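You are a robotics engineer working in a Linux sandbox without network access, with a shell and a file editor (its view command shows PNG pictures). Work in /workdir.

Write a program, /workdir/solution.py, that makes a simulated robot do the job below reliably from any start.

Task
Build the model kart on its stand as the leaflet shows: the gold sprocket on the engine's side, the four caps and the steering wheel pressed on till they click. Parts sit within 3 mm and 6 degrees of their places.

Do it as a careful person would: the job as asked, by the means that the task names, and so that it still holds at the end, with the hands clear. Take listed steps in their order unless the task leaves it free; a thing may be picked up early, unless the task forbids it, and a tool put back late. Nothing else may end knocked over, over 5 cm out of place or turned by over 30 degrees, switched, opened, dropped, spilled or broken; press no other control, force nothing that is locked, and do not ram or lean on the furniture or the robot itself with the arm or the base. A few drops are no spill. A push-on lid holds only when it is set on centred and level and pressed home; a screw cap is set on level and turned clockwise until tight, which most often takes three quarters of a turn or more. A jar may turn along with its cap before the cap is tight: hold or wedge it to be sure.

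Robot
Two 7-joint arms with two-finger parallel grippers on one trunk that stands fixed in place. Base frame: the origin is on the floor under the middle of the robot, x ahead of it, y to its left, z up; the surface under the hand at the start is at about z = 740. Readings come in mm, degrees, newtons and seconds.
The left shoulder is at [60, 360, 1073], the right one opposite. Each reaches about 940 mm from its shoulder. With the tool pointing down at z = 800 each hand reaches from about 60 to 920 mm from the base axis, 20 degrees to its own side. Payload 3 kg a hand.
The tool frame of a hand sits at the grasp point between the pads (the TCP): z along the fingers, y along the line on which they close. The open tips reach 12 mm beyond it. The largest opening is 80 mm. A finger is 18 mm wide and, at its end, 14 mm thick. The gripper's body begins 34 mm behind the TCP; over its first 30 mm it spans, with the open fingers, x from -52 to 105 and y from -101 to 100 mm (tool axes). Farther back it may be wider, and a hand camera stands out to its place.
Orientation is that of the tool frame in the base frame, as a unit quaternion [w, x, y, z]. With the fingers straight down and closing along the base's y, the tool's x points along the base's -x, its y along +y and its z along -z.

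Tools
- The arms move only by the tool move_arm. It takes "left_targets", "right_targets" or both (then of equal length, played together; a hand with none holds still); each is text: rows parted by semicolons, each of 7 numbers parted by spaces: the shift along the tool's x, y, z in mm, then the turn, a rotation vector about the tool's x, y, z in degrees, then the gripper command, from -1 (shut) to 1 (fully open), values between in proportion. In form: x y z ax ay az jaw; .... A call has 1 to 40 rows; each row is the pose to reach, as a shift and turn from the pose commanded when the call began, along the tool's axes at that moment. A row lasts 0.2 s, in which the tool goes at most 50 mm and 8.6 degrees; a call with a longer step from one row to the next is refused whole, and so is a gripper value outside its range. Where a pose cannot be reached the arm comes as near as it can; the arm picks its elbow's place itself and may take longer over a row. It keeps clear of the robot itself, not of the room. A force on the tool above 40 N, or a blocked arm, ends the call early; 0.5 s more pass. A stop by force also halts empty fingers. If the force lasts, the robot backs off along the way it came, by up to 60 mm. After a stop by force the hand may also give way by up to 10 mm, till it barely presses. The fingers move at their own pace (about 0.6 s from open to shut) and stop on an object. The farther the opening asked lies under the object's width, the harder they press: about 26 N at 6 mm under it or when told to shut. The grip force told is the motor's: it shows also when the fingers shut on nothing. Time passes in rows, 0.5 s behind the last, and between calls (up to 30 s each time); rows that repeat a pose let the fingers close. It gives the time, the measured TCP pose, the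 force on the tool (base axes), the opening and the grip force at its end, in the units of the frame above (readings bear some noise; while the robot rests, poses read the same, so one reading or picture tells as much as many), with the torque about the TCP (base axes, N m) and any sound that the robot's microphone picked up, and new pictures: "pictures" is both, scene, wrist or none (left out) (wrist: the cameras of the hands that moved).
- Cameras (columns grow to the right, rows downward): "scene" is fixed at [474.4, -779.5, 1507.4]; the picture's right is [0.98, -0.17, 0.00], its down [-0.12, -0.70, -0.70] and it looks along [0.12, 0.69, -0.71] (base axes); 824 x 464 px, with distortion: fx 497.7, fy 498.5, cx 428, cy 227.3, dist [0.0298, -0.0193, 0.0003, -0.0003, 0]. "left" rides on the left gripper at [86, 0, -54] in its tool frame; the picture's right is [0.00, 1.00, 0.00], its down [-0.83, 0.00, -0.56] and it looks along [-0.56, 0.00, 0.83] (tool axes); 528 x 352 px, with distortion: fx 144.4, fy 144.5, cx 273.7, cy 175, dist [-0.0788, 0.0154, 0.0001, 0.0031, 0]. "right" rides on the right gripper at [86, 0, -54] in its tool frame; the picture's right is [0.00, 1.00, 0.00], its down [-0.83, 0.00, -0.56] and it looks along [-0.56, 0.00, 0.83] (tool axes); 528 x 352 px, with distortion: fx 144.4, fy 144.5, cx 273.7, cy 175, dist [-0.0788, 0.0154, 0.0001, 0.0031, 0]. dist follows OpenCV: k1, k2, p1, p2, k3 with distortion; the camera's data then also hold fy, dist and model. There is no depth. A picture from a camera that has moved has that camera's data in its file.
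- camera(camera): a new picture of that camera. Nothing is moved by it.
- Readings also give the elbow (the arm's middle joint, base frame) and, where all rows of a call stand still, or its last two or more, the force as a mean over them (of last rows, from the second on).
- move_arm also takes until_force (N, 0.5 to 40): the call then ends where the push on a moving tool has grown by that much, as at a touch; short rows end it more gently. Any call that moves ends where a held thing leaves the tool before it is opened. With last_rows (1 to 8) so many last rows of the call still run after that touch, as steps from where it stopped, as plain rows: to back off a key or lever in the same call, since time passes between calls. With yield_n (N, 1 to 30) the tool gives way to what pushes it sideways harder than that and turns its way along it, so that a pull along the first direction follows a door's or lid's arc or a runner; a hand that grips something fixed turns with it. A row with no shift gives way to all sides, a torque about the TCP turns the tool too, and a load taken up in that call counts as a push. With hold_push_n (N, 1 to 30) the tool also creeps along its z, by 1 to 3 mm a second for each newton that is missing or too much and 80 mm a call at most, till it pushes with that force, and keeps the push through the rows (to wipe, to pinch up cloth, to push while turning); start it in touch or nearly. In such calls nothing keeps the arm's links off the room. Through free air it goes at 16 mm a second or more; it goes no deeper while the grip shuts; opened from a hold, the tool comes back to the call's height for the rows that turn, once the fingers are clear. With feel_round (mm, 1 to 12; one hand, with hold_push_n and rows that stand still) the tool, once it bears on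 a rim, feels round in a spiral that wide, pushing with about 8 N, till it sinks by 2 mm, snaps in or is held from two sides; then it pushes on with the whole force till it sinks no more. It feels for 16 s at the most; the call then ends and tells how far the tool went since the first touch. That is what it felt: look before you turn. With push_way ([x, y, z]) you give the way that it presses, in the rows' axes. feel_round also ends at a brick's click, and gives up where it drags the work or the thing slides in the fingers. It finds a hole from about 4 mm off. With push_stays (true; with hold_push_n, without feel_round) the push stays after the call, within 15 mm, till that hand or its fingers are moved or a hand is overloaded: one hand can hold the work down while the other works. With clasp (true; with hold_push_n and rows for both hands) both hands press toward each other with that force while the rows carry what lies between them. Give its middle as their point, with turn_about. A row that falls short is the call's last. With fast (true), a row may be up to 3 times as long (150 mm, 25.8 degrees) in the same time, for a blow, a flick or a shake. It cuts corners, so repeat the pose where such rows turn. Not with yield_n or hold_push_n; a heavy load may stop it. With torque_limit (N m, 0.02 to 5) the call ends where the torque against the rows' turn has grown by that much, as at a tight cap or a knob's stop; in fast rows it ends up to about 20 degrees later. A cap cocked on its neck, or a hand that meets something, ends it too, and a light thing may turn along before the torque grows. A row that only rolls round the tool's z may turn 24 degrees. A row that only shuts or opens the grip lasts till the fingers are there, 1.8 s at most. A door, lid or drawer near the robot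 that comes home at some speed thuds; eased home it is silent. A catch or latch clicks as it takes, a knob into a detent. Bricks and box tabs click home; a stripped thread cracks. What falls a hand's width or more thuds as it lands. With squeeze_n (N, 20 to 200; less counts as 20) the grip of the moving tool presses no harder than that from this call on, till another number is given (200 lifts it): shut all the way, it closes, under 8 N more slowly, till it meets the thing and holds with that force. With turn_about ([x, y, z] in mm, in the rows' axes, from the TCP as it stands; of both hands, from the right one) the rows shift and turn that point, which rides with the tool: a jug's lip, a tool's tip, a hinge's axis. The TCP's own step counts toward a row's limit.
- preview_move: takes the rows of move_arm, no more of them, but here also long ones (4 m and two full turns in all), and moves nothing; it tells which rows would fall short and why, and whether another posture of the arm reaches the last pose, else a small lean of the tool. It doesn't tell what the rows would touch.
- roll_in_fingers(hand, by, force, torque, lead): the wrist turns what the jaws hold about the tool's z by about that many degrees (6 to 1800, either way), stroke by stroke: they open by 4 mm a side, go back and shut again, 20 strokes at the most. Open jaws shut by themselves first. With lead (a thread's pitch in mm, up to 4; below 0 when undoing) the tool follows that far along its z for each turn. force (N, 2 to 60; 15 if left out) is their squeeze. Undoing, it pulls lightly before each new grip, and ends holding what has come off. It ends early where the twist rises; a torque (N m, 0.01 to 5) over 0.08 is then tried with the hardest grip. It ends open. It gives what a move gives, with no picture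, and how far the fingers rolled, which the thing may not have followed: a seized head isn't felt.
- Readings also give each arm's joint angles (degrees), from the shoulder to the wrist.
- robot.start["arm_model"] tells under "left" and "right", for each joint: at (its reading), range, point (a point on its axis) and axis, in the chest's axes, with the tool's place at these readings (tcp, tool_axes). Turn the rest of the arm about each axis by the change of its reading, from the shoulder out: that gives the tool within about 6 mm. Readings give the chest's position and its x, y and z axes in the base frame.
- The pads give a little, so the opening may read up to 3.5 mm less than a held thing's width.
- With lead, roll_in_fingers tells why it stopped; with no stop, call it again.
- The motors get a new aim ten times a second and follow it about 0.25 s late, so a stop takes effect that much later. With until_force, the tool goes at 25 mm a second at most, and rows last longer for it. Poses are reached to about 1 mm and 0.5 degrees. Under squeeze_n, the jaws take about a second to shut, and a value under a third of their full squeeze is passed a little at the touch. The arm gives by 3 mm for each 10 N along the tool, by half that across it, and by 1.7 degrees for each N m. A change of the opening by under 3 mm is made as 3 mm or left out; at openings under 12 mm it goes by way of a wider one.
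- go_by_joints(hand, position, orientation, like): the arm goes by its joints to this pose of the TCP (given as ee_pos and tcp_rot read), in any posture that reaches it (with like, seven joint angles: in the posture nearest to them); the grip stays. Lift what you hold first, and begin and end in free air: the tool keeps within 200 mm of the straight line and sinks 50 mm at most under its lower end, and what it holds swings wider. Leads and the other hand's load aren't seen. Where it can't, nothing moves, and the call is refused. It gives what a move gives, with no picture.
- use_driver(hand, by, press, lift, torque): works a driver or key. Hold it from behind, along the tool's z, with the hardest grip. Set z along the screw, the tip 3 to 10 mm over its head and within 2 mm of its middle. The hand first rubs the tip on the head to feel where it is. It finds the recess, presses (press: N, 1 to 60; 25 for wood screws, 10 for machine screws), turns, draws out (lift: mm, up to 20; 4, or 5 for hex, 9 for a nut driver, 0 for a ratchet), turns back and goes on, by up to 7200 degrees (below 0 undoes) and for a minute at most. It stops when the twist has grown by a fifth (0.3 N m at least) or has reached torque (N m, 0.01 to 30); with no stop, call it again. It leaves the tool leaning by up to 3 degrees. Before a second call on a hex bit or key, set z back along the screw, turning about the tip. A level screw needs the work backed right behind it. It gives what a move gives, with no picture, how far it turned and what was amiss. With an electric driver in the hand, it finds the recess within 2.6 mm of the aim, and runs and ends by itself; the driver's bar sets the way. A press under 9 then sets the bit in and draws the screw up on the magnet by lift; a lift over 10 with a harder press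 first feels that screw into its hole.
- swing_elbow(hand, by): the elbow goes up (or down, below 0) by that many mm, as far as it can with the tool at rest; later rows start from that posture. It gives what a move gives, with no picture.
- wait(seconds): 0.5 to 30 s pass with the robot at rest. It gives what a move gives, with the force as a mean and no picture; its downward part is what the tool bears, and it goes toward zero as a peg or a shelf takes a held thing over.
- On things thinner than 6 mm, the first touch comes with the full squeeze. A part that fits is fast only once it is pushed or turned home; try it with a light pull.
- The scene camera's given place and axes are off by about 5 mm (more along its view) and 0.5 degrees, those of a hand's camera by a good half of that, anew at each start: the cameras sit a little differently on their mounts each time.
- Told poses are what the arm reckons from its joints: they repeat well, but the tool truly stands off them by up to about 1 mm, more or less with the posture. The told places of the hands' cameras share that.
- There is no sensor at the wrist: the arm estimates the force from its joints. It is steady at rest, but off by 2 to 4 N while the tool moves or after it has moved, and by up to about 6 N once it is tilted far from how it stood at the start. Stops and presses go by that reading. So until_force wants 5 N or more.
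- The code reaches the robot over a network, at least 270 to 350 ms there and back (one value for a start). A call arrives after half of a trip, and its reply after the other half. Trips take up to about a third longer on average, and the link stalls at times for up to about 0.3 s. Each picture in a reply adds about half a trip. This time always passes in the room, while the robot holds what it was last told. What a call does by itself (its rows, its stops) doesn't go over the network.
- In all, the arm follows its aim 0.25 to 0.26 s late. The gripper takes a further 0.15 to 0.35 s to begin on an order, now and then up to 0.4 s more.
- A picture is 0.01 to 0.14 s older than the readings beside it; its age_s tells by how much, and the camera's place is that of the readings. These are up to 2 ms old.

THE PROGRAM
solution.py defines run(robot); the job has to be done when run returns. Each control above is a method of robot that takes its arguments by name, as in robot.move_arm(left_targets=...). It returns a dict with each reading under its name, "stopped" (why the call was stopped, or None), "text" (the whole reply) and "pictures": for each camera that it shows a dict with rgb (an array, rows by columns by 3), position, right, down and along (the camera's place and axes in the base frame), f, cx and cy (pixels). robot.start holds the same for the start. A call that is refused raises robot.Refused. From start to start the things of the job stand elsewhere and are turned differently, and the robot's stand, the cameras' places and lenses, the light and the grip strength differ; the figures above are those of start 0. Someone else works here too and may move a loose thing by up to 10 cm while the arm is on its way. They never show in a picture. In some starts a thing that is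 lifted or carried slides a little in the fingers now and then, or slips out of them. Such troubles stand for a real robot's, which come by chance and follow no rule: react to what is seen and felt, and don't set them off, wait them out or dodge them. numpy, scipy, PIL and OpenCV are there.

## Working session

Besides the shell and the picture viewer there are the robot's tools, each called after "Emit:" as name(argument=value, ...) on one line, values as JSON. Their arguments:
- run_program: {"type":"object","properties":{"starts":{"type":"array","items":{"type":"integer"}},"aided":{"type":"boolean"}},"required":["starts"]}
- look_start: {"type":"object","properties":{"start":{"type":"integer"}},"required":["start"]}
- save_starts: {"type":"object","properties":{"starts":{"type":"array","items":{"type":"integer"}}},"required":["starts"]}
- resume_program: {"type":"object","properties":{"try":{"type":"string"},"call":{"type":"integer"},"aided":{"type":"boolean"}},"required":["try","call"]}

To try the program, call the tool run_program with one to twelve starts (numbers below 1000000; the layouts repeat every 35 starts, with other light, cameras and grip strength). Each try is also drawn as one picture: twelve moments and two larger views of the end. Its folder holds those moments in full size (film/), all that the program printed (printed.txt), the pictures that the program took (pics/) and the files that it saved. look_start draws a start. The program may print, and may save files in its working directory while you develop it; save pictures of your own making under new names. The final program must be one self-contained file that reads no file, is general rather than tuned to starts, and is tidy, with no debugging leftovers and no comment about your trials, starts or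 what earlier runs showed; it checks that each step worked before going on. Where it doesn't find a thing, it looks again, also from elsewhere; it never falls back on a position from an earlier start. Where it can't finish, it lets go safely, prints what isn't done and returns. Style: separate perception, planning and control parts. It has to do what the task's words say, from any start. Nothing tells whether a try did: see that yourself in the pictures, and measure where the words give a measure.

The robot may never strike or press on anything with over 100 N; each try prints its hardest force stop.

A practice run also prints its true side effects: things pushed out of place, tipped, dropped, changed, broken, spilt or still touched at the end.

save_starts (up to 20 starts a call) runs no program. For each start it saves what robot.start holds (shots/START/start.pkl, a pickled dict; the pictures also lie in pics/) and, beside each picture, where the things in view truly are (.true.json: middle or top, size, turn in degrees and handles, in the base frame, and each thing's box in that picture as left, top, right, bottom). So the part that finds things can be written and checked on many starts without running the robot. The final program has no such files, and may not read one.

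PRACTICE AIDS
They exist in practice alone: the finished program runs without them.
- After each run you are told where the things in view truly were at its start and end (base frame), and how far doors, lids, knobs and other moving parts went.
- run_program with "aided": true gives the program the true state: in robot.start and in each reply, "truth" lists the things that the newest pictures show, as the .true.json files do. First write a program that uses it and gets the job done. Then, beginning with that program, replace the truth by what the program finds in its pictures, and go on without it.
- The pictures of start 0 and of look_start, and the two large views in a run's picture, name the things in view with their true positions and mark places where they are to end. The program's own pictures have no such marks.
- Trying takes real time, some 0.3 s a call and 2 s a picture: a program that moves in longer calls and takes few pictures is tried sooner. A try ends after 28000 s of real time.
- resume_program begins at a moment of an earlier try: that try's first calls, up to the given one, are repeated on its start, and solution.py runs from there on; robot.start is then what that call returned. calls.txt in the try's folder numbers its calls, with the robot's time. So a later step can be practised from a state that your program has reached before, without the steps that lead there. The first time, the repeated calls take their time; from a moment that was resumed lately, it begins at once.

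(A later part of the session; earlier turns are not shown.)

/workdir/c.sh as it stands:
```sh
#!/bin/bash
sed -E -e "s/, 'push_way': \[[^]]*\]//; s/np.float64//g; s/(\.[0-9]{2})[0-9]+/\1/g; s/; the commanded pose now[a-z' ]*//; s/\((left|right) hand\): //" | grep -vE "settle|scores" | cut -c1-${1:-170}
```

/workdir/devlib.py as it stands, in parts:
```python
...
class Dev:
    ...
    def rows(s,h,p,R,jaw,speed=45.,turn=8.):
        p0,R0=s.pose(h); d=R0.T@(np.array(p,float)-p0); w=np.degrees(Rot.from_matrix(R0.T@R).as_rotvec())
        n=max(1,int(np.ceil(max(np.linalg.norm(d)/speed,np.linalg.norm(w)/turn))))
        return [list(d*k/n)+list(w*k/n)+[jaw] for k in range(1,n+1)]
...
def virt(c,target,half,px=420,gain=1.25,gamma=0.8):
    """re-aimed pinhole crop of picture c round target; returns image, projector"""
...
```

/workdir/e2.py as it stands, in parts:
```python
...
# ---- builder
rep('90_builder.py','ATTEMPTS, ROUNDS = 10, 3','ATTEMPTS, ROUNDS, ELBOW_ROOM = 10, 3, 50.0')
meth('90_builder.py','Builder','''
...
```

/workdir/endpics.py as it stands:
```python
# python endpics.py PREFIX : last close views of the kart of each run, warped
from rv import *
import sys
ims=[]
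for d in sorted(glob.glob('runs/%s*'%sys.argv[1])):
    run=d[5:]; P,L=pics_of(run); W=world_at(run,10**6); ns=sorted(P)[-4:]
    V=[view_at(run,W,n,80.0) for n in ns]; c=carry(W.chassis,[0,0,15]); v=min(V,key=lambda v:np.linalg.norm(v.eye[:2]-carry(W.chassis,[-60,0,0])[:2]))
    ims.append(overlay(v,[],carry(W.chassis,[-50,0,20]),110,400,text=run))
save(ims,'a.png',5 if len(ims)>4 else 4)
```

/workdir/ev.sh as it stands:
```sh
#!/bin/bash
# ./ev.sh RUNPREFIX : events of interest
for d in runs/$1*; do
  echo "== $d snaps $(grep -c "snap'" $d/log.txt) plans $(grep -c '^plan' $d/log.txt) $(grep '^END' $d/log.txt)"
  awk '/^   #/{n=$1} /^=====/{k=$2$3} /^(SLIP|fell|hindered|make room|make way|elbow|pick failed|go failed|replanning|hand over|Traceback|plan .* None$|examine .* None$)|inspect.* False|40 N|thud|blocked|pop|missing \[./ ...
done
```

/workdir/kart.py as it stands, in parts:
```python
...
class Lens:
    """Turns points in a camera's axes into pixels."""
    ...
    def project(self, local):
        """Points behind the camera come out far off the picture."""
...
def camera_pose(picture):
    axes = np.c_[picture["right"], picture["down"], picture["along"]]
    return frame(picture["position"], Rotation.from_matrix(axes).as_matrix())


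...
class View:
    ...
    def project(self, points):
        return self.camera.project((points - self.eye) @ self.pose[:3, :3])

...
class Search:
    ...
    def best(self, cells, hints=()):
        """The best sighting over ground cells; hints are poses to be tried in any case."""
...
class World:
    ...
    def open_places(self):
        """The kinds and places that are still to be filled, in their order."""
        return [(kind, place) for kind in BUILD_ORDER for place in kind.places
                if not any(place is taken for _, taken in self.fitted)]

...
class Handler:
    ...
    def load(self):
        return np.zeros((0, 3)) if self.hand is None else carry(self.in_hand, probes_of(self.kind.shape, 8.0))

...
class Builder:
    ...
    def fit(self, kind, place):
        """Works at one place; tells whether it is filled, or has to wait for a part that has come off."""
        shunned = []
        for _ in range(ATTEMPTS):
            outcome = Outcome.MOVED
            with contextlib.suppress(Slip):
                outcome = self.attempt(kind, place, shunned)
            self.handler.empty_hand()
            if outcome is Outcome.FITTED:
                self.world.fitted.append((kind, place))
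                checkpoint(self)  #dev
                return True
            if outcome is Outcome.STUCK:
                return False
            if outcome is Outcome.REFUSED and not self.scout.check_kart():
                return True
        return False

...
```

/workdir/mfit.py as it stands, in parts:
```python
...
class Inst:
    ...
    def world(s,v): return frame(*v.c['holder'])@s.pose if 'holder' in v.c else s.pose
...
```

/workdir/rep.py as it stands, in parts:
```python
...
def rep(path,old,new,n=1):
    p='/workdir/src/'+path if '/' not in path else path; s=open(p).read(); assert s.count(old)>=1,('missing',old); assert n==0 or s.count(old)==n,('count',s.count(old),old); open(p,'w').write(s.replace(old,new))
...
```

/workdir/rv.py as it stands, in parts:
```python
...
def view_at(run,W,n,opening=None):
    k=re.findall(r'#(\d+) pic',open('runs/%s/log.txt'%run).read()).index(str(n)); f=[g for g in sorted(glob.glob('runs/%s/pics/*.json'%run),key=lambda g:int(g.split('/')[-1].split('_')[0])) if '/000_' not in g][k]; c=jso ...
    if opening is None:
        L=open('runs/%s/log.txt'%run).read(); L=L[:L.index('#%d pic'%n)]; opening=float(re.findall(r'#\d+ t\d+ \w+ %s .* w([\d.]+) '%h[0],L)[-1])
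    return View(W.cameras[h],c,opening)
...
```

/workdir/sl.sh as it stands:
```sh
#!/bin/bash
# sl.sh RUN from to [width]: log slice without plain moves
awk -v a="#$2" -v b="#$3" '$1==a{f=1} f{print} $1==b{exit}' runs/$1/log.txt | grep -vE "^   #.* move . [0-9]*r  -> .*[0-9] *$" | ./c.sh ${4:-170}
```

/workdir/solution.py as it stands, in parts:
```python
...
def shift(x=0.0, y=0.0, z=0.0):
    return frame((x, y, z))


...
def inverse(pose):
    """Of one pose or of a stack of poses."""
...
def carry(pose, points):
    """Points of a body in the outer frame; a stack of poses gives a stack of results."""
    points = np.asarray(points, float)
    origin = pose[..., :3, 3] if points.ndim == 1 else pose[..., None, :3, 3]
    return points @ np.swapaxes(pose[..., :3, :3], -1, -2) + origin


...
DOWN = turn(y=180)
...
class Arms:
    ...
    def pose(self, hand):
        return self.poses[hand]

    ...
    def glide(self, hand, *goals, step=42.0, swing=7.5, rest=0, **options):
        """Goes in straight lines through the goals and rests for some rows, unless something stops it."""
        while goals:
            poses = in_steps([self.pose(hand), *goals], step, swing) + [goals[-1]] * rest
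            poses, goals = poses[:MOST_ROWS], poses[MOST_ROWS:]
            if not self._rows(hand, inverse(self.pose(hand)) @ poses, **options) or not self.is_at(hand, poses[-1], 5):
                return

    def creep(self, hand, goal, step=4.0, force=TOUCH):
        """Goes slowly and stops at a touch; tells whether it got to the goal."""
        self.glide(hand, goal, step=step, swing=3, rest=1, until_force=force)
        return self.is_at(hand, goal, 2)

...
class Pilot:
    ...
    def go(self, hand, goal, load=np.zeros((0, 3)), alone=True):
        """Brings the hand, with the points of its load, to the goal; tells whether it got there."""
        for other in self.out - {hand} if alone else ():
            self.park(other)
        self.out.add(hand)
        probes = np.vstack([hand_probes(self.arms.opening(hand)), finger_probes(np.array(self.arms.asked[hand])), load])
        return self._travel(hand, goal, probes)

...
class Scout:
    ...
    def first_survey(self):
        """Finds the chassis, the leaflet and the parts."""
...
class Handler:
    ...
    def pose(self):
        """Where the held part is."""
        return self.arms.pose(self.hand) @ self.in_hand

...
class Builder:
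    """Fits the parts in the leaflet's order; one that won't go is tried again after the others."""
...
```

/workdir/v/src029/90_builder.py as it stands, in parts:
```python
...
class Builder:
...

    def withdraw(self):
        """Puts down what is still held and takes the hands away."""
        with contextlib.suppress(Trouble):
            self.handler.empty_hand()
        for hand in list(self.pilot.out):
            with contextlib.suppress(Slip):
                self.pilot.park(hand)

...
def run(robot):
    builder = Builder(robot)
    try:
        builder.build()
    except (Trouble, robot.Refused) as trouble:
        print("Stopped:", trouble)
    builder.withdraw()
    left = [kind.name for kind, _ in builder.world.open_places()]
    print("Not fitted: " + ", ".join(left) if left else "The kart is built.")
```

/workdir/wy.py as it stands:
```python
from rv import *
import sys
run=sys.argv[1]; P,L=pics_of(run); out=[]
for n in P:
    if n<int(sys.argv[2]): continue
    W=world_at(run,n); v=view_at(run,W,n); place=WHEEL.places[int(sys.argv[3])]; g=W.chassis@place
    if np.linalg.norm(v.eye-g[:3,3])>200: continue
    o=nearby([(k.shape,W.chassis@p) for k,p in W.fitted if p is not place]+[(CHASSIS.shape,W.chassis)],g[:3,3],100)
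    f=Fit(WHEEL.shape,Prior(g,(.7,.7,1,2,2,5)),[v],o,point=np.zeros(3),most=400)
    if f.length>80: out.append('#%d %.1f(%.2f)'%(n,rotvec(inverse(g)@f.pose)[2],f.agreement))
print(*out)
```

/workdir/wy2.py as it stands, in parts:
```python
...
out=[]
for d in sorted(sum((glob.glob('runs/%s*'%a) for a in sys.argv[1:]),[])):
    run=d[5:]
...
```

```bash
cd /workdir && export OMP_NUM_THREADS=1 OPENBLAS_NUM_THREADS=1; for r in $(ls runs | grep -E "^0(19|2).*start(45|94)$"); do echo $r; python wy.py $r 130 0 | tr ' ' '\n' | awk -F'[()]' '/^#/{n=$0} /\(/{if($2>0.5) printf "%s:%s ", n,$1}'; echo; grep -nE "^== checkpoint|^=====" runs/$r/log.txt | cut -d: -f2 | cut -d' ' -f2,3 | tr '\n' ' ' | sed 's/checkpoint//g'; echo; done
```

```text
020_start45
#133:-0.3 #151:-0.0 #158:-0.1 #173:0.1 #184:-0.5 #186:-2.2 #191:-1.1 #278:1.6 #280:2.1 #282:1.2 #290:1.2 #292:0.5 #294:1.2 #300:1.1 #302:1.2 #304:2.0 #328:-2.0 #333:-2.3 #431:0.6 #437:0.3 #440:-0.3 #446:0.3 #452:0.3 #522:-0.7 #536:0.4 #567:1.5 #586:0.1 #600:0.2 #605:-0.3 #607:-0.0 #609:0.5 #648:0.8 #653:0.2 #667:-1.7 #706:7.5 #708:7.6 #710:7.1 #1097:4.1 #1106:3.7 #1111:2.4 #1140:0.3 #1146:0.3 #1153:2.6 #1161:2.2 #1169:2.3 #1185:2.4 #1193:2.2 #1199:3.7 #1201:2.3 #1209:2.2 
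 50 rear axle  70 axle cap  92 axle cap  113 front wheel  133 front wheel  158 kingpin cap  180 kingpin cap  200 seat  220 radiator  333 engine fuel tank  609 silencer  633 steering column  653 steering wheel  673 nose cone  692 number panel  816 rear bumper  836 side pod  855 side pod  887 engine  1038 nose cone  1081 radiator 
021_start45
#142:0.4 #159:0.6 #161:0.7 #167:1.0 #169:0.6 #171:-0.0 #180:0.4 #182:1.4 #246:1.7 #261:1.0 #346:-8.2 #351:-0.5 #379:0.1 #393:0.0 #395:0.0 #400:-0.3 #402:0.2 #404:0.3 #440:0.4 #442:-0.0 #448:0.0 #461:-1.2 #463:-1.0 
 50 rear axle  77 axle cap  98 axle cap  120 front wheel  142 front wheel  167 kingpin cap  189 kingpin cap  210 seat  284 radiator  351 engine  379 fuel tank  404 silencer  425 steering column  448 steering wheel 
023_start45


024_start94
#134:0.3 #136:0.4 #147:0.0 #156:0.2 #167:-0.1 #177:0.9 #198:0.8 #200:-0.2 #202:0.8 #208:-0.4 #210:-0.4 #297:-1.7 #303:-1.3 #342:0.6 #344:0.1 #350:0.6 #352:0.5 #354:-1.0 #394:0.2 #396:0.5 #401:0.7 #415:-0.6 #417:-0.8 #436:0.2 #438:0.9 #443:0.1 #456:-0.6 #458:0.1 #466:0.4 #489:-0.3 #522:-0.7 #527:-0.9 #540:1.5 #542:-0.3 #544:0.6 #550:-0.3 #552:-0.1 #557:-0.0 #565:0.3 #567:-0.1 #569:0.5 #626:4.2 
 50 rear axle  71 axle cap  92 axle cap  113 front wheel  134 front wheel  154 kingpin cap  175 kingpin cap seat  282 radiator  303 engine  328 fuel tank  354 silencer  379 steering column  401 steering wheel  423 nose cone  443 number panel  466 rear bumper  487 side pod  507 side pod  527 kingpin cap  604 nose cone  624 Traceback (most recent call last):
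  File "/workdir/wy.py", line 6, in <module>
    W=world_at(run,n); v=view_at(run,W,n); place=WHEEL.places[int(sys.argv[3])]; g=W.chassis@place
  File "/workdir/rv.py", line 5, in world_at
    d=pickle.load(open('runs/%s/state%d.pkl'%(run,max(k for k in ns if k<=n)),'rb')); W=World(); restore(W,d); W.d=d; return W
                                                  ~~~^^^^^^^^^^^^^^^^^^^^^^^
ValueError: max() iterable argument is empty
```

```bash
cd /workdir && grep -E "^== checkpoint" runs/030_start143/log.txt | sed -n 8p; cat build.sh; N=$(grep -E "^== checkpoint" runs/030_start143/log.txt | sed -n 8p | cut -d' ' -f3); echo /workdir/runs/030_start143/state$N.pkl > resume.txt; ./build.sh; cat >> solution.py <<'EOF'

def build(s):
    s.scout.first_survey(); a=s.arms; C=s.world.chassis; h='right'
    for side,way in ((1,1),(-1,-1)):
        a.asked[h]=0
        tool=shift(*carry(C,[80+way*36,side*73,14]))@DOWN
        s.pilot.go(h,shift(z=60)@tool); a.creep(h,tool)
        a.creep(h,shift(*(C[:3,:3]@[-way*22,0,0]))@tool,step=1,force=6)
        print(carry(inverse(C),a.pose(h)[:3,3]).round(1),a.reply['right_wrist_force'])
        a.creep(h,tool); a.glide(h,shift(z=60)@tool)
Builder.build=build
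EOF
echo $N
```

```text
== checkpoint 217 fitted 7 real 504 cpu 41 MB 441
#!/bin/bash
# ./build.sh [stop_at] : kart.py and dev solution.py ; ./build.sh final : clean solution.py
cd /workdir; cat src/*.py devtail.py > kart.py
if [ "$1" = final ]; then cat src/*.py | grep -v '#dev$' > solution.py; else (cat kart.py; echo "STOP_AT = ${1:-99}") > solution.py; fi
217
```

Emit:
resume_program(try="030_start143", call=217, aided=true)

```text
start 143: the program ran to its end; ended at 448 s after 11 calls; force stops 0; side effects: none; picture: runs/031_start143/film.png
truly, at the start (base frame, mm): kart rear axle middle [643.0, 185.0, 770.0], turned -90.0 degrees; kart front wheel middle [691.0, -338.0, 768.0], turned -10.0 degrees; side pod middle [456.0, 68.0, 761.0], turned -90.0 degrees; kart front wheel middle [716.0, -140.0, 768.0], turned 170.0 degrees; side pod middle [455.0, -108.0, 761.0], turned -90.0 degrees; kart seat middle [727.0, 119.0, 779.0], turned 168.0 degrees; kart engine middle [604.0, 316.0, 772.0], turned -12.0 degrees; kart radiator middle [460.0, 298.0, 775.0], turned -56.0 degrees; kart silencer middle [527.0, 415.0, 756.0], turned -86.0 degrees; steering column middle [628.0, -327.0, 776.0], turned 100.0 degrees; kart fuel tank middle [737.0, -303.0, 766.0], turned -91.0 degrees; number panel middle [661.0, -200.0, 777.0], turned 139.0 degrees; nose cone middle [521.0, -433.0, 761.0], turned 165.0 degrees; kart rear bumper middle [645.0, 365.0, 764.0], turned -90.0 degrees; axle cap middle [517.0, 257.0, 756.0], turned -119.0 degrees; kingpin cap middle [611.0, -220.0, 756.0], turned 150.0 degrees
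truly, at the end (base frame, mm): kart rear axle middle [595.0, 65.0, 781.0], turned -90.0 degrees; kart front wheel middle [657.0, -95.0, 779.0], turned -86.0 degrees; side pod middle [456.0, 68.0, 761.0], turned -90.0 degrees; kart front wheel middle [534.0, -97.0, 779.0], turned 94.0 degrees; side pod middle [456.0, -108.0, 761.0], turned -90.0 degrees; kart seat middle [727.0, 119.0, 779.0], turned 168.0 degrees; kart engine middle [582.0, 231.0, 772.0], turned 44.0 degrees; kart radiator middle [460.0, 298.0, 775.0], turned -56.0 degrees; kart silencer middle [527.0, 415.0, 756.0], turned -86.0 degrees; steering column middle [628.0, -327.0, 776.0], turned 100.0 degrees; kart fuel tank middle [737.0, -303.0, 766.0], turned -91.0 degrees; number panel middle [661.0, -200.0, 777.0], turned 139.0 degrees; nose cone middle [521.0, -433.0, 761.0], turned 165.0 degrees; kart rear bumper middle [645.0, 365.0, 764.0], turned -90.0 degrees; axle cap middle [641.0, 65.0, 791.0], turned -90.0 degrees; kingpin cap middle [547.0, -96.0, 793.0], turned -60.0 degrees
[107.7  73.9  14.5] [1.0, -2.9, -0.7]
[ 53.2 -73.4  14.6] [0.9, 3.0, -0.6]
Not fitted: seat, radiator, engine, fuel tank, silencer, steering column, steering wheel, nose cone, number panel, rear bumper, side pod, side pod
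```

```bash
cd /workdir && python - <<'EOF'
from rep import *
rep('90_builder.py','''    def withdraw(self):''','''    def left_undone(self):
        """The names of the parts that aren't on the kart."""
        loosened = self.arms.clicks < sum(kind.clicks for kind, _ in self.world.fitted)
        return [kind.name for kind, _ in self.world.open_places()] + ["a pressed-on part that came loose"] * loosened

    def withdraw(self):''')
rep('90_builder.py','''    left = [kind.name for kind, _ in builder.world.open_places()]
''','''    left = builder.left_undone()
''')
EOF
./build.sh
```

```text
(no output)
```

Emit:
run_program(starts=[150,151,152,153,154,155,156,157,158], aided=true)

```text
start 150: the program ran to its end; ended at 1098 s after 571 calls; force stops 0; side effects: none; picture: runs/032_start150/film.png
truly, at the start (base frame, mm): kart rear axle middle [666.0, 215.0, 770.0], turned 0.0 degrees; kart front wheel middle [632.0, -209.0, 768.0], turned 90.0 degrees; side pod middle [406.0, 118.0, 761.0], turned -90.0 degrees; kart front wheel middle [563.0, -185.0, 769.0], turned -90.0 degrees; side pod middle [405.0, -58.0, 761.0], turned -90.0 degrees; kart seat middle [753.0, 333.0, 769.0], turned 28.0 degrees; kart engine middle [542.0, 324.0, 772.0], turned 72.0 degrees; kart radiator middle [763.0, 418.0, 747.0], turned -12.0 degrees; kart silencer middle [390.0, 423.0, 766.0], turned 107.0 degrees; steering column middle [585.0, -265.0, 776.0], turned -90.0 degrees; kart fuel tank middle [653.0, -148.0, 766.0], turned -66.0 degrees; number panel middle [483.0, -296.0, 777.0], turned 44.0 degrees; nose cone middle [631.0, -414.0, 757.0], turned -33.0 degrees; kart rear bumper middle [588.0, 444.0, 764.0], turned 86.0 degrees; axle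 cap middle [397.0, 322.0, 756.0], turned 53.0 degrees; kingpin cap middle [531.0, -277.0, 756.0], turned 129.0 degrees
truly, at the end (base frame, mm): kart rear axle middle [545.0, 116.0, 781.0], turned -90.0 degrees; kart front wheel middle [483.0, -45.0, 779.0], turned 90.0 degrees; side pod middle [471.0, 37.0, 779.0], turned 90.0 degrees; kart front wheel middle [606.0, -46.0, 779.0], turned -90.0 degrees; side pod middle [618.0, 37.0, 779.0], turned -90.0 degrees; kart seat middle [545.0, 70.0, 797.0], turned -89.0 degrees; kart engine middle [504.0, 69.0, 790.0], turned -91.0 degrees; kart radiator middle [586.0, 68.0, 793.0], turned -90.0 degrees; kart silencer middle [545.0, 145.0, 784.0], turned -90.0 degrees; steering column middle [544.0, 14.0, 794.0], turned -90.0 degrees; kart fuel tank middle [545.0, -19.0, 784.0], turned -90.0 degrees; number panel middle [544.0, -52.0, 795.0], turned -90.0 degrees; nose cone middle [544.0, -90.0, 779.0], turned -90.0 degrees; kart rear bumper middle [545.0, 168.0, 782.0], turned 90.0 degrees; axle cap middle [499.0, 115.0, 792.0], turned -90.0 degrees; kingpin cap middle [593.0, -46.0, 793.0], turned -97.0 degrees
The kart is built.

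start 151: the program ran to its end; ended at 1370 s after 657 calls; force stops 0; side effects: none; picture: runs/032_start151/film.png
truly, at the start (base frame, mm): kart rear axle middle [823.0, 206.0, 760.0], turned 170.0 degrees; kart front wheel middle [738.0, -116.0, 768.0], turned 56.0 degrees; side pod middle [456.0, 168.0, 761.0], turned -90.0 degrees; kart front wheel middle [672.0, -109.0, 768.0], turned 75.0 degrees; side pod middle [456.0, -8.0, 761.0], turned -90.0 degrees; kart seat middle [638.0, 268.0, 779.0], turned -179.0 degrees; kart engine middle [637.0, 339.0, 772.0], turned 21.0 degrees; kart radiator middle [442.0, 392.0, 775.0], turned 42.0 degrees; kart silencer middle [575.0, 375.0, 766.0], turned -15.0 degrees; steering column middle [663.0, -216.0, 776.0], turned 139.0 degrees; kart fuel tank middle [732.0, -198.0, 766.0], turned -31.0 degrees; number panel middle [531.0, -193.0, 777.0], turned -126.0 degrees; nose cone middle [635.0, -323.0, 761.0], turned 13.0 degrees; kart rear bumper middle [674.0, 495.0, 764.0], turned -19.0 degrees; axle cap middle [475.0, 517.0, 747.0], turned -123.0 degrees; kingpin cap middle [529.0, -128.0, 756.0], turned -90.0 degrees
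truly, at the end (base frame, mm): kart rear axle middle [596.0, 165.0, 781.0], turned 90.0 degrees; kart front wheel middle [657.0, 4.0, 779.0], turned -90.0 degrees; side pod middle [522.0, 87.0, 779.0], turned 90.0 degrees; kart front wheel middle [534.0, 4.0, 779.0], turned 91.0 degrees; side pod middle [669.0, 87.0, 779.0], turned -90.0 degrees; kart seat middle [596.0, 120.0, 797.0], turned -89.0 degrees; kart engine middle [555.0, 118.0, 790.0], turned -91.0 degrees; kart radiator middle [637.0, 118.0, 793.0], turned 90.0 degrees; kart silencer middle [595.0, 194.0, 784.0], turned 91.0 degrees; steering column middle [596.0, 64.0, 794.0], turned -89.0 degrees; kart fuel tank middle [596.0, 31.0, 784.0], turned -90.0 degrees; number panel middle [596.0, -3.0, 795.0], turned -90.0 degrees; nose cone middle [596.0, -41.0, 779.0], turned -90.0 degrees; kart rear bumper middle [596.0, 218.0, 782.0], turned 91.0 degrees; axle cap middle [550.0, 165.0, 792.0], turned 90.0 degrees; kingpin cap middle [548.0, 4.0, 793.0], turned 166.0 degrees
The kart is built.

start 152: the program ran to its end; ended at 971 s after 499 calls; force stops 0; side effects: none; picture: runs/032_start152/film.png
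truly, at the start (base frame, mm): kart rear axle middle [643.0, 85.0, 770.0], turned -90.0 degrees; kart front wheel middle [717.0, -336.0, 768.0], turned 1.0 degrees; side pod middle [455.0, -32.0, 761.0], turned -90.0 degrees; kart front wheel middle [613.0, -335.0, 769.0], turned -90.0 degrees; side pod middle [455.0, -208.0, 761.0], turned -90.0 degrees; kart seat middle [711.0, 177.0, 779.0], turned -90.0 degrees; kart engine middle [601.0, 243.0, 772.0], turned 74.0 degrees; kart radiator middle [564.0, 152.0, 775.0], turned 22.0 degrees; kart silencer middle [413.0, 171.0, 756.0], turned -21.0 degrees; steering column middle [642.0, -388.0, 776.0], turned 163.0 degrees; kart fuel tank middle [692.0, -401.0, 766.0], turned -4.0 degrees; number panel middle [547.0, -450.0, 777.0], turned 52.0 degrees; nose cone middle [626.0, -527.0, 761.0], turned 80.0 degrees; kart rear bumper middle [478.0, 316.0, 761.0], turned -130.0 degrees; axle cap middle [413.0, -91.0, 747.0], turned -75.0 degrees; kingpin cap middle [525.0, -384.0, 756.0], turned 110.0 degrees
truly, at the end (base frame, mm): kart rear axle middle [595.0, -35.0, 781.0], turned -90.0 degrees; kart front wheel middle [534.0, -197.0, 779.0], turned 90.0 degrees; side pod middle [522.0, -113.0, 779.0], turned 90.0 degrees; kart front wheel middle [657.0, -197.0, 779.0], turned -90.0 degrees; side pod middle [669.0, -113.0, 779.0], turned -90.0 degrees; kart seat middle [596.0, -81.0, 797.0], turned -90.0 degrees; kart engine middle [555.0, -82.0, 790.0], turned -90.0 degrees; kart radiator middle [637.0, -82.0, 793.0], turned -90.0 degrees; kart silencer middle [595.0, -7.0, 784.0], turned -90.0 degrees; steering column middle [596.0, -137.0, 794.0], turned -90.0 degrees; kart fuel tank middle [595.0, -170.0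, 784.0], turned 90.0 degrees; number panel middle [595.0, -203.0, 795.0], turned -89.0 degrees; nose cone middle [596.0, -241.0, 779.0], turned -90.0 degrees; kart rear bumper middle [596.0, 17.0, 782.0], turned 90.0 degrees; axle cap middle [549.0, -36.0, 792.0], turned 90.0 degrees; kingpin cap middle [644.0, -197.0, 793.0], turned -40.0 degrees
The kart is built.

start 153: the program ran to its end; ended at 1209 s after 588 calls; force stops 0; side effects: none; picture: runs/032_start153/film.png
truly, at the start (base frame, mm): kart rear axle middle [743.0, 135.0, 770.0], turned -90.0 degrees; kart front wheel middle [748.0, -246.0, 768.0], turned 127.0 degrees; side pod middle [512.0, 82.0, 751.0], turned 91.0 degrees; kart front wheel middle [817.0, -153.0, 768.0], turned -155.0 degrees; side pod middle [555.0, -158.0, 761.0], turned -90.0 degrees; kart seat middle [811.0, 227.0, 779.0], turned -90.0 degrees; kart engine middle [751.0, 237.0, 772.0], turned -131.0 degrees; kart radiator middle [607.0, 212.0, 775.0], turned -69.0 degrees; kart silencer middle [633.0, 410.0, 748.0], turned -137.0 degrees; steering column middle [758.0, -367.0, 776.0], turned -123.0 degrees; kart fuel tank middle [802.0, -325.0, 766.0], turned -25.0 degrees; number panel middle [668.0, -355.0, 777.0], turned -104.0 degrees; nose cone middle [580.0, -481.0, 761.0], turned 176.0 degrees; kart rear bumper middle [715.0, 305.0, 764.0], turned -99.0 degrees; axle cap middle [668.0, 364.0, 752.0], turned 66.0 degrees; kingpin cap middle [764.0, -174.0, 756.0], turned -9.0 degrees
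truly, at the end (base frame, mm): kart rear axle middle [695.0, 15.0, 781.0], turned -90.0 degrees; kart front wheel middle [757.0, -146.0, 779.0], turned -90.0 degrees; side pod middle [622.0, -63.0, 779.0], turned 90.0 degrees; kart front wheel middle [634.0, -147.0, 779.0], turned 90.0 degrees; side pod middle [769.0, -63.0, 779.0], turned -90.0 degrees; kart seat middle [695.0, -30.0, 797.0], turned -90.0 degrees; kart engine middle [655.0, -31.0, 790.0], turned -89.0 degrees; kart radiator middle [736.0, -32.0, 793.0], turned 91.0 degrees; kart silencer middle [695.0, 44.0, 784.0], turned -90.0 degrees; steering column middle [695.0, -87.0, 794.0], turned -90.0 degrees; kart fuel tank middle [696.0, -119.0, 784.0], turned 90.0 degrees; number panel middle [696.0, -153.0, 795.0], turned -90.0 degrees; nose cone middle [696.0, -191.0, 779.0], turned -90.0 degrees; kart rear bumper middle [695.0, 68.0, 782.0], turned -90.0 degrees; axle cap middle [741.0, 15.0, 792.0], turned -90.0 degrees; kingpin cap middle [744.0, -146.0, 793.0], turned 8.0 degrees
The kart is built.

start 154: the program ran to its end; ended at 927 s after 486 calls; force stops 0; side effects: none; picture: runs/032_start154/film.png
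truly, at the start (base frame, mm): kart rear axle middle [643.0, 235.0, 770.0], turned -90.0 degrees; kart front wheel middle [714.0, -130.0, 768.0], turned -74.0 degrees; side pod middle [456.0, 118.0, 761.0], turned -90.0 degrees; kart front wheel middle [613.0, -185.0, 769.0], turned -90.0 degrees; side pod middle [456.0, -58.0, 761.0], turned -90.0 degrees; kart seat middle [749.0, 166.0, 779.0], turned 160.0 degrees; kart engine middle [633.0, 302.0, 772.0], turned -109.0 degrees; kart radiator middle [654.0, 447.0, 775.0], turned -21.0 degrees; kart silencer middle [433.0, 436.0, 766.0], turned -143.0 degrees; steering column middle [614.0, -247.0, 776.0], turned -36.0 degrees; kart fuel tank middle [692.0, -211.0, 766.0], turned -103.0 degrees; number panel middle [555.0, -263.0, 777.0], turned -90.0 degrees; nose cone middle [465.0, -338.0, 761.0], turned -95.0 degrees; kart rear bumper middle [774.0, 417.0, 762.0], turned 106.0 degrees; axle cap middle [445.0, 340.0, 756.0], turned -173.0 degrees; kingpin cap middle [654.0, -112.0, 756.0], turned -12.0 degrees
truly, at the end (base frame, mm): kart rear axle middle [596.0, 114.0, 781.0], turned -90.0 degrees; kart front wheel middle [657.0, -47.0, 779.0], turned -90.0 degrees; side pod middle [522.0, 37.0, 779.0], turned 90.0 degrees; kart front wheel middle [534.0, -47.0, 779.0], turned 90.0 degrees; side pod middle [669.0, 37.0, 779.0], turned -90.0 degrees; kart seat middle [596.0, 69.0, 797.0], turned -90.0 degrees; kart engine middle [556.0, 68.0, 790.0], turned -89.0 degrees; kart radiator middle [637.0, 67.0, 793.0], turned 90.0 degrees; kart silencer middle [596.0, 144.0, 784.0], turned 90.0 degrees; steering column middle [596.0, 13.0, 794.0], turned -90.0 degrees; kart fuel tank middle [596.0, -20.0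, 784.0], turned -90.0 degrees; number panel middle [595.0, -53.0, 795.0], turned -90.0 degrees; nose cone middle [596.0, -91.0, 779.0], turned -90.0 degrees; kart rear bumper middle [596.0, 167.0, 782.0], turned 90.0 degrees; axle cap middle [550.0, 115.0, 792.0], turned 90.0 degrees; kingpin cap middle [644.0, -46.0, 793.0], turned -26.0 degrees
The kart is built.

start 155: the program ran to its end; ended at 1004 s after 517 calls; force stops 0; side effects: none; picture: runs/032_start155/film.png
truly, at the start (base frame, mm): kart rear axle middle [743.0, 185.0, 770.0], turned -90.0 degrees; kart front wheel middle [785.0, -258.0, 768.0], turned 109.0 degrees; side pod middle [556.0, 68.0, 761.0], turned -90.0 degrees; kart front wheel middle [713.0, -235.0, 769.0], turned -90.0 degrees; side pod middle [555.0, -108.0, 761.0], turned -90.0 degrees; kart seat middle [889.0, 83.0, 767.0], turned 147.0 degrees; kart engine middle [746.0, 335.0, 772.0], turned -167.0 degrees; kart radiator middle [542.0, 294.0, 775.0], turned -135.0 degrees; kart silencer middle [551.0, 351.0, 766.0], turned 88.0 degrees; steering column middle [763.0, -322.0, 776.0], turned 145.0 degrees; kart fuel tank middle [811.0, -315.0, 766.0], turned -90.0 degrees; number panel middle [678.0, -302.0, 777.0], turned 8.0 degrees; nose cone middle [772.0, -432.0, 761.0], turned -151.0 degrees; kart rear bumper middle [643.0, 399.0, 764.0], turned -2.0 degrees; axle cap middle [707.0, 388.0, 756.0], turned -78.0 degrees; kingpin cap middle [817.0, -183.0, 756.0], turned -120.0 degrees
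truly, at the end (base frame, mm): kart rear axle middle [694.0, 64.0, 781.0], turned -90.0 degrees; kart front wheel middle [756.0, -97.0, 779.0], turned -91.0 degrees; side pod middle [622.0, -13.0, 779.0], turned 90.0 degrees; kart front wheel middle [633.0, -97.0, 779.0], turned 90.0 degrees; side pod middle [768.0, -14.0, 779.0], turned -90.0 degrees; kart seat middle [695.0, 19.0, 797.0], turned -90.0 degrees; kart engine middle [655.0, 19.0, 790.0], turned -90.0 degrees; kart radiator middle [735.0, 17.0, 793.0], turned -90.0 degrees; kart silencer middle [694.0, 93.0, 784.0], turned 90.0 degrees; steering column middle [694.0, -37.0, 794.0], turned -90.0 degrees; kart fuel tank middle [695.0, -69.0, 784.0], turned 90.0 degrees; number panel middle [695.0, -103.0, 795.0], turned -91.0 degrees; nose cone middle [695.0, -141.0, 779.0], turned -90.0 degrees; kart rear bumper middle [695.0, 118.0, 782.0], turned 90.0 degrees; axle cap middle [649.0, 64.0, 792.0], turned -90.0 degrees; kingpin cap middle [743.0, -97.0, 793.0], turned -119.0 degrees
The kart is built.

start 156: the program ran to its end; ended at 954 s after 504 calls; force stops 0; side effects: none; picture: runs/032_start156/film.png
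truly, at the start (base frame, mm): kart rear axle middle [743.0, 235.0, 770.0], turned -90.0 degrees; kart front wheel middle [800.0, -185.0, 769.0], turned -90.0 degrees; side pod middle [555.0, 118.0, 761.0], turned -90.0 degrees; kart front wheel middle [733.0, -178.0, 768.0], turned 65.0 degrees; side pod middle [555.0, -58.0, 761.0], turned -90.0 degrees; kart seat middle [883.0, 325.0, 770.0], turned 23.0 degrees; kart engine middle [707.0, 325.0, 772.0], turned -28.0 degrees; kart radiator middle [795.0, 461.0, 765.0], turned -87.0 degrees; kart silencer middle [659.0, 326.0, 766.0], turned 0.0 degrees; steering column middle [740.0, -335.0, 776.0], turned -23.0 degrees; kart fuel tank middle [801.0, -299.0, 766.0], turned 85.0 degrees; number panel middle [642.0, -281.0, 777.0], turned -6.0 degrees; nose cone middle [571.0, -365.0, 761.0], turned -103.0 degrees; kart rear bumper middle [745.0, 415.0, 764.0], turned -90.0 degrees; axle cap middle [582.0, 417.0, 756.0], turned 102.0 degrees; kingpin cap middle [785.0, -112.0, 756.0], turned -95.0 degrees
truly, at the end (base frame, mm): kart rear axle middle [696.0, 115.0, 781.0], turned -90.0 degrees; kart front wheel middle [633.0, -46.0, 779.0], turned 90.0 degrees; side pod middle [622.0, 37.0, 779.0], turned 90.0 degrees; kart front wheel middle [757.0, -46.0, 779.0], turned -90.0 degrees; side pod middle [768.0, 36.0, 779.0], turned -90.0 degrees; kart seat middle [695.0, 70.0, 797.0], turned -90.0 degrees; kart engine middle [655.0, 69.0, 790.0], turned -91.0 degrees; kart radiator middle [736.0, 68.0, 793.0], turned 90.0 degrees; kart silencer middle [696.0, 144.0, 784.0], turned -90.0 degrees; steering column middle [695.0, 13.0, 794.0], turned -90.0 degrees; kart fuel tank middle [695.0, -20.0, 784.0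], turned 90.0 degrees; number panel middle [695.0, -53.0, 795.0], turned -90.0 degrees; nose cone middle [695.0, -91.0, 779.0], turned -90.0 degrees; kart rear bumper middle [696.0, 168.0, 782.0], turned 90.0 degrees; axle cap middle [741.0, 115.0, 792.0], turned -90.0 degrees; kingpin cap middle [743.0, -46.0, 793.0], turned -124.0 degrees
The kart is built.

start 157: the program ran to its end; ended at 1016 s after 508 calls; force stops 0; side effects: none; picture: runs/032_start157/film.png
truly, at the start (base frame, mm): kart rear axle middle [643.0, 285.0, 770.0], turned -90.0 degrees; kart front wheel middle [699.0, -233.0, 768.0], turned -40.0 degrees; side pod middle [413.0, 112.0, 751.0], turned -95.0 degrees; kart front wheel middle [650.0, -122.0, 768.0], turned -21.0 degrees; side pod middle [456.0, -8.0, 761.0], turned -90.0 degrees; kart seat middle [736.0, 377.0, 779.0], turned 112.0 degrees; kart engine middle [645.0, 397.0, 772.0], turned -65.0 degrees; kart radiator middle [415.0, 437.0, 765.0], turned 102.0 degrees; kart silencer middle [467.0, 492.0, 766.0], turned 96.0 degrees; steering column middle [621.0, -198.0, 776.0], turned 47.0 degrees; kart fuel tank middle [717.0, -31.0, 766.0], turned -101.0 degrees; number panel middle [555.0, -213.0, 777.0], turned -90.0 degrees; nose cone middle [732.0, -306.0, 761.0], turned -79.0 degrees; kart rear bumper middle [645.0, 465.0, 764.0], turned -90.0 degrees; axle cap middle [583.0, 365.0, 756.0], turned -43.0 degrees; kingpin cap middle [529.0, -128.0, 756.0], turned -90.0 degrees
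truly, at the end (base frame, mm): kart rear axle middle [595.0, 165.0, 781.0], turned -90.0 degrees; kart front wheel middle [534.0, 4.0, 779.0], turned 90.0 degrees; side pod middle [522.0, 87.0, 779.0], turned 90.0 degrees; kart front wheel middle [657.0, 4.0, 779.0], turned -90.0 degrees; side pod middle [669.0, 87.0, 779.0], turned -90.0 degrees; kart seat middle [595.0, 120.0, 797.0], turned -89.0 degrees; kart engine middle [555.0, 119.0, 790.0], turned -89.0 degrees; kart radiator middle [636.0, 118.0, 793.0], turned 90.0 degrees; kart silencer middle [595.0, 194.0, 784.0], turned 91.0 degrees; steering column middle [595.0, 64.0, 794.0], turned -91.0 degrees; kart fuel tank middle [595.0, 31.0, 784.0], turned 90.0 degrees; number panel middle [596.0, -3.0, 795.0], turned -91.0 degrees; nose cone middle [595.0, -41.0, 779.0], turned -90.0 degrees; kart rear bumper middle [595.0, 218.0, 782.0], turned 90.0 degrees; axle cap middle [641.0, 165.0, 792.0], turned 91.0 degrees; kingpin cap middle [643.0, 4.0, 793.0], turned -164.0 degrees
The kart is built.

start 158: the program ran to its end; ended at 1201 s after 583 calls; force stops 0; side effects: none; picture: runs/032_start158/film.png
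truly, at the start (base frame, mm): kart rear axle middle [693.0, 185.0, 770.0], turned -90.0 degrees; kart front wheel middle [752.0, -196.0, 768.0], turned -30.0 degrees; side pod middle [456.0, 45.0, 752.0], turned 86.0 degrees; kart front wheel middle [686.0, -190.0, 768.0], turned 98.0 degrees; side pod middle [506.0, -108.0, 761.0], turned -90.0 degrees; kart seat middle [856.0, 266.0, 769.0], turned 113.0 degrees; kart engine middle [692.0, 329.0, 772.0], turned -17.0 degrees; kart radiator middle [625.0, 277.0, 775.0], turned -119.0 degrees; kart silencer middle [585.0, 390.0, 766.0], turned -83.0 degrees; steering column middle [698.0, -333.0, 776.0], turned 82.0 degrees; kart fuel tank middle [742.0, -272.0, 766.0], turned 50.0 degrees; number panel middle [605.0, -313.0, 777.0], turned -90.0 degrees; nose cone middle [593.0, -408.0, 761.0], turned -106.0 degrees; kart rear bumper middle [802.0, 393.0, 764.0], turned 104.0 degrees; axle cap middle [575.0, 283.0, 756.0], turned -94.0 degrees; kingpin cap middle [784.0, -121.0, 756.0], turned -27.0 degrees
truly, at the end (base frame, mm): kart rear axle middle [646.0, 64.0, 781.0], turned -90.0 degrees; kart front wheel middle [707.0, -97.0, 779.0], turned -90.0 degrees; side pod middle [572.0, -13.0, 779.0], turned 90.0 degrees; kart front wheel middle [584.0, -96.0, 779.0], turned 90.0 degrees; side pod middle [719.0, -13.0, 779.0], turned -90.0 degrees; kart seat middle [646.0, 19.0, 797.0], turned -90.0 degrees; kart engine middle [605.0, 18.0, 790.0], turned -90.0 degrees; kart radiator middle [686.0, 18.0, 793.0], turned 90.0 degrees; kart silencer middle [646.0, 93.0, 784.0], turned -90.0 degrees; steering column middle [646.0, -37.0, 794.0], turned -90.0 degrees; kart fuel tank middle [646.0, -70.0,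 784.0], turned 89.0 degrees; number panel middle [646.0, -103.0, 795.0], turned -90.0 degrees; nose cone middle [646.0, -141.0, 779.0], turned -90.0 degrees; kart rear bumper middle [646.0, 117.0, 782.0], turned 90.0 degrees; axle cap middle [692.0, 64.0, 792.0], turned -90.0 degrees; kingpin cap middle [598.0, -96.0, 793.0], turned -40.0 degrees
The kart is built.
```

```bash
cd /workdir && export OMP_NUM_THREADS=1 OPENBLAS_NUM_THREADS=1; ./ev.sh 032 130 18 | grep -vE "elbow|fueltank inspect|missing \[\]|make way\? [a-z ]*[0-4]\.[0-9]$"; sed -i 's/110,400,text/100,260,text/' endpics.py; python endpics.py 032
```

```text
== runs/032_start150 snaps 5 plans 21 END real 690 cpu 107
#252 radiator regrasp l F 5.1
#273 radiator regrasp l F 4.7
#471 rearbumper make way? side pod 5.5
== runs/032_start151 snaps 5 plans 24 END real 833 cpu 126
#71 rearaxle regrasp l F 4.7
#76 rearaxle SLIP
#76 rearaxle fell
#86 rearaxle regrasp l F 4.7
#127 axlecap regrasp l F 2.7
#169 axlecap regrasp l F 2.7
#206 frontwheel make way? kingpin cap None
#586 sidepod replanning 3.30 1.35
== runs/032_start152 snaps 5 plans 19 END real 621 cpu 86
== runs/032_start153 snaps 5 plans 22 END real 724 cpu 106
#98 axlecap regrasp l F 3.0
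#141 axlecap regrasp l F 2.2
#183 frontwheel make way? kingpin cap None
#385 silencer regrasp l F 7.6
== runs/032_start154 snaps 5 plans 19 END real 621 cpu 85
== runs/032_start155 snaps 5 plans 20 END real 678 cpu 90
#225 seat regrasp l F 3.9
== runs/032_start156 snaps 5 plans 20 END real 607 cpu 83
#383 nosecone SLIP
#383 nosecone fell
== runs/032_start157 snaps 5 plans 20 END real 647 cpu 89
== runs/032_start158 snaps 5 plans 23 END real 708 cpu 101
#101 axlecap SLIP
#101 axlecap fell
#139 axlecap regrasp l F 7.5
#365 silencer SLIP
#365 silencer fell
#532 sidepod regrasp r F 7.8
#541 sidepod SLIP
```

View /workdir/v/a.png

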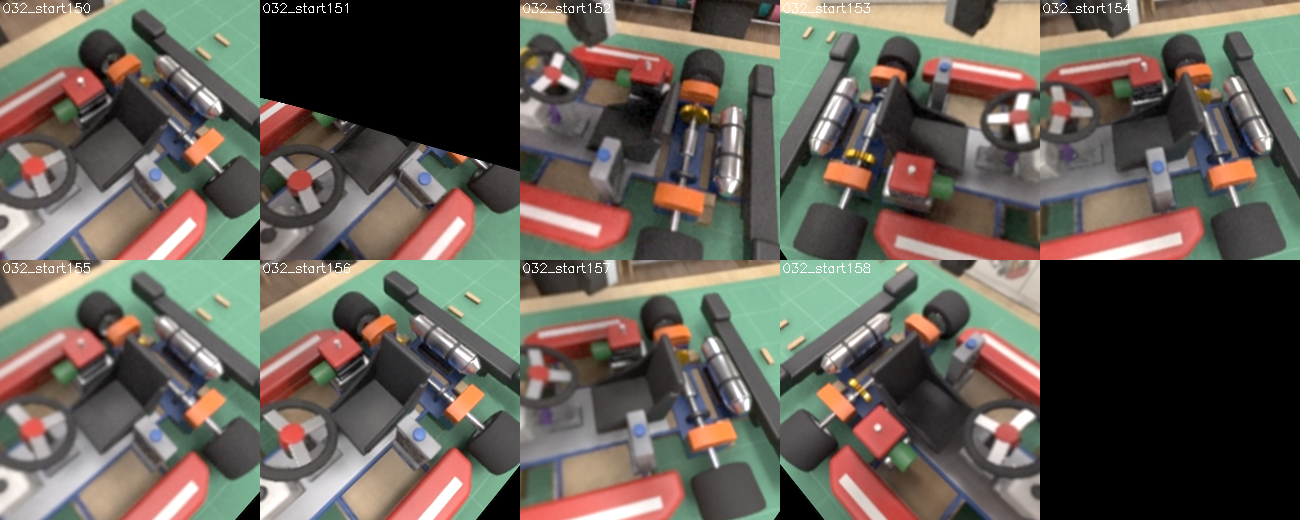

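```bash
cd /workdir && export OMP_NUM_THREADS=1 OPENBLAS_NUM_THREADS=1; cat > endpics.py <<'EOF'
# python endpics.py PREFIX : for each run (dev or final build), the last picture that shows most gold, cropped round it
import glob,sys,cv2,numpy as np,json
ims=[]
for d in sorted(sum((glob.glob('runs/%s*'%a) for a in sys.argv[1:]),[])):
    fs=sorted(glob.glob(d+'/pics/*.png'),key=lambda g:int(g.split('/')[-1].split('_')[0]))[-6:]; best=(-1,)
    for f in fs:
        im=cv2.imread(f); b,g,r=cv2.blur(im,(2,2)).astype(float).transpose(2,0,1)+1
        orange=cv2.blur(((r>1.55*g)&(g>1.35*b)&(r>120)).astype(np.float32),(61,61))[:260]; gold=cv2.blur(((r>1.02*g)&(r<1.4*g)&(g>2.2*b)&(r>70)).astype(np.float32),(15,15))[:260]
        s=np.minimum(orange,.03)*gold; y,x=np.unravel_index(s.argmax(),s.shape)
        if s.max()>best[0]: best=(s.max(),im,x,y)
    _,im,x,y=best; x,y=np.clip(x,90,438),np.clip(y,70,210)
    c=cv2.resize(im[y-70:y+70,x-90:x+90],None,fx=1.8,fy=1.8,interpolation=cv2.INTER_CUBIC); cv2.putText(c,d.split('start')[1],(2,14),0,.5,(255,255,255),2); ims.append(c)
n=min(5,len(ims))
while len(ims)%n: ims.append(0*ims[0])
cv2.imwrite('v/a.png',np.vstack([np.hstack(ims[i:i+n]) for i in range(0,len(ims),n)]))
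EOF
python endpics.py 032_start151 032_start150; ls runs/032_start151/film | tr '\n' ' '; cat runs/032_start151/calls.txt | tail -3 | cut -c1-200; ./sl.sh 032_start151 66 88 150 | grep -vE "pic l|settle"
```

```text
00_0s.png 01_37s.png 02_75s.png 03_160s.png 04_225s.png 05_317s.png 06_450s.png 07_634s.png 08_826s.png 09_1023s.png 10_1197s.png 11_1370s.png 655 1360.3 s move_arm
656 1360.7 s camera
657 1369.8 s move_arm
   #66 pic r
mounts [86.2 -0.0 -54.4 | -26.8 -26.8 87.1] [86.3 -0.1 -54.9 | -26.9 -26.8 87.1] [ 0.62 -0.09  0.02] [-0.59 -0.58  0.04]
survey [595.8 83.7 767.7 | 0.1 0.1 -89.9] [('kingpin cap', 1.26, 90)] missing []
== checkpoint 66 fitted 0 real 114 cpu 22 MB 442
===== rear axle
make way? side pod 1.3
examine rear axle (1.19, array([0.3, 1. ]), 'at 823.7 206.0 759.8 yaw -10 tilt 19 TRUE  axle [-0.7 -0.   0.2] yaw 170.0 tilt 155')
plan rear axle ('left', False, False, 4.7, 28.4, 42.4, 42.4, '[833.5 285.8 776.9 | 14.4 165.4 -1.7]', '[-0.0 80.3 17.5 | 0.0 180.0 0.0]')
confirm [0.4 0.0 0.0 | -0.1 0.1 0.0] 0.68 [0.2 0.1 0.1 | -0.0 -0.5 0.1] 0.64 at 823.9 206.1 760.0 yaw -10 tilt 15 TRUE  axle [-0.9 -0.1  0. ] yaw 170.
   #74 t145 move l 8r {'until_force': 7.0} -> [832.3, 285.5, 776.8] F[-0.6, -0.5, -0.8] w41.9  
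reach True [0.4 -0.6 -0.0 | -0.1 0.0 0.0]
grip 27.5 28.4
   #76 t149 move l 6r {'until_force': 14.0} -> [832.8, 285.5, 793.3] F[-0.9, -0.9, -2.0] w0.0 row 6 the held thing left the tool; the commanded pose i
SLIP
fell at 824.6 205.5 776.7 yaw -10 tilt 15 TRUE  axle [  0.4  -0.5 -16.7] yaw 172.0 tilt 146
make way? side pod 1.3
examine rear axle (1.2, array([1.6, 2. ]), 'at 825.8 205.5 759.5 yaw -8 tilt 16 TRUE  axle [-0.8  0.5  0.5] yaw 172.0 tilt 147')
examine rear axle (1.1, array([0.2, 1.3]), 'at 825.8 205.4 759.7 yaw -8 tilt 0 TRUE  axle [-0.8  0.6  0.3] yaw 172.0 tilt 147')
plan rear axle ('left', False, False, 4.7, 28.4, 42.4, 42.4, '[832.5 285.6 776.5 | 11.6 164.6 -1.6]', '[-0.0 80.3 17.5 | 0.0 180.0 0.0]')
```

View /workdir/v/a.png

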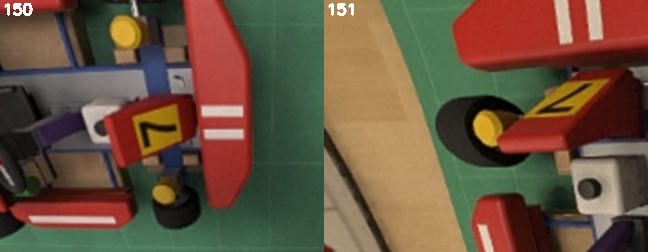

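```bash
cd /workdir && export OMP_NUM_THREADS=1 OPENBLAS_NUM_THREADS=1; python - <<'EOF'
import glob,pickle,re,numpy as np
from kart import *
T={}
for d in sorted(glob.glob('runs/0[123]*')):
    fs=glob.glob(d+'/state*.pkl')
    if fs and int(d[5:8])>=19: T[int(d.split('start')[1])%35]=pickle.load(open(fs[0],'rb'))['chassis'][:3,3]
print(len(T)); pickle.dump(T,open('v/chassis_by_layout.pkl','wb'))
EOF
cat > endpics.py <<'EOF'
# python endpics.py PREFIX : per run, the last picture that best shows the rear axle (engine side is at the left of each row of numbers)
import glob,sys,cv2,numpy as np,json,pickle
from kart import *
from devlib import virt
T=pickle.load(open('v/chassis_by_layout.pkl','rb')); ims=[]; out=[]
for d in sorted(sum((glob.glob('runs/%s*'%a) for a in sys.argv[1:]),[])):
    s=int(d.split('start')[1]); C=T[s%35]; rows=[]
    for f in sorted(glob.glob(d+'/pics/*.json'),key=lambda g:int(g.split('/')[-1].split('_')[0]))[-12:]:
        c=json.load(open(f)); c['rgb']=cv2.imread(f[:-4]+'png')[...,::-1].copy(); r,g,b=c['rgb'].astype(float).transpose(2,0,1)+1; gold=(r>g)&(r<1.5*g)&(g>1.9*b)&(r>60); n=[]
        for side in (-1,1):
            loc=carry(inverse(camera_pose(c)),C+[side*28,81,18]); x,y=Lens(c).project(loc).astype(int); k=int(12*c['f']/max(loc[2],50))
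            n.append(int(gold[max(y-k,0):y+k,max(x-k,0):x+k].sum()) if 0<x<528 and 0<y<272 and loc[2]>0 else 0)
        rows.append((max(n),n,c))
    _,n,c=max(rows,key=lambda r:r[0]); out.append('%d:%s'%(s,np.sum([r[1] for r in rows],0)))
    im=virt(c,C+[0,50,20],100,260,1.3,.75)[0]; cv2.putText(im,str(s),(2,14),0,.5,(255,255,255),2); ims.append(im)
print('gold pixels [engine side, radiator side]',*out); n=min(5,len(ims))
while len(ims)%n: ims.append(0*ims[0])
cv2.imwrite('v/a.png',np.vstack([np.hstack(ims[i:i+n]) for i in range(0,len(ims),n)]))
EOF
python endpics.py 032_start151 032_start150 029_start114
```

```text
35
gold pixels [engine side, radiator side] 114:[  0 313] 150:[181   0] 151:[60  0]
```

View /workdir/v/a.png

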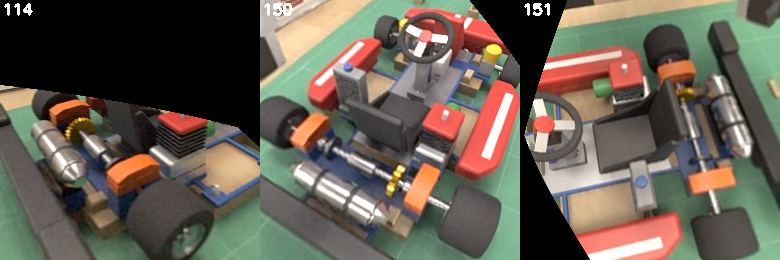

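```bash
cd /workdir; cp solution.py v/sol032.py
```

```text
(no output)
```

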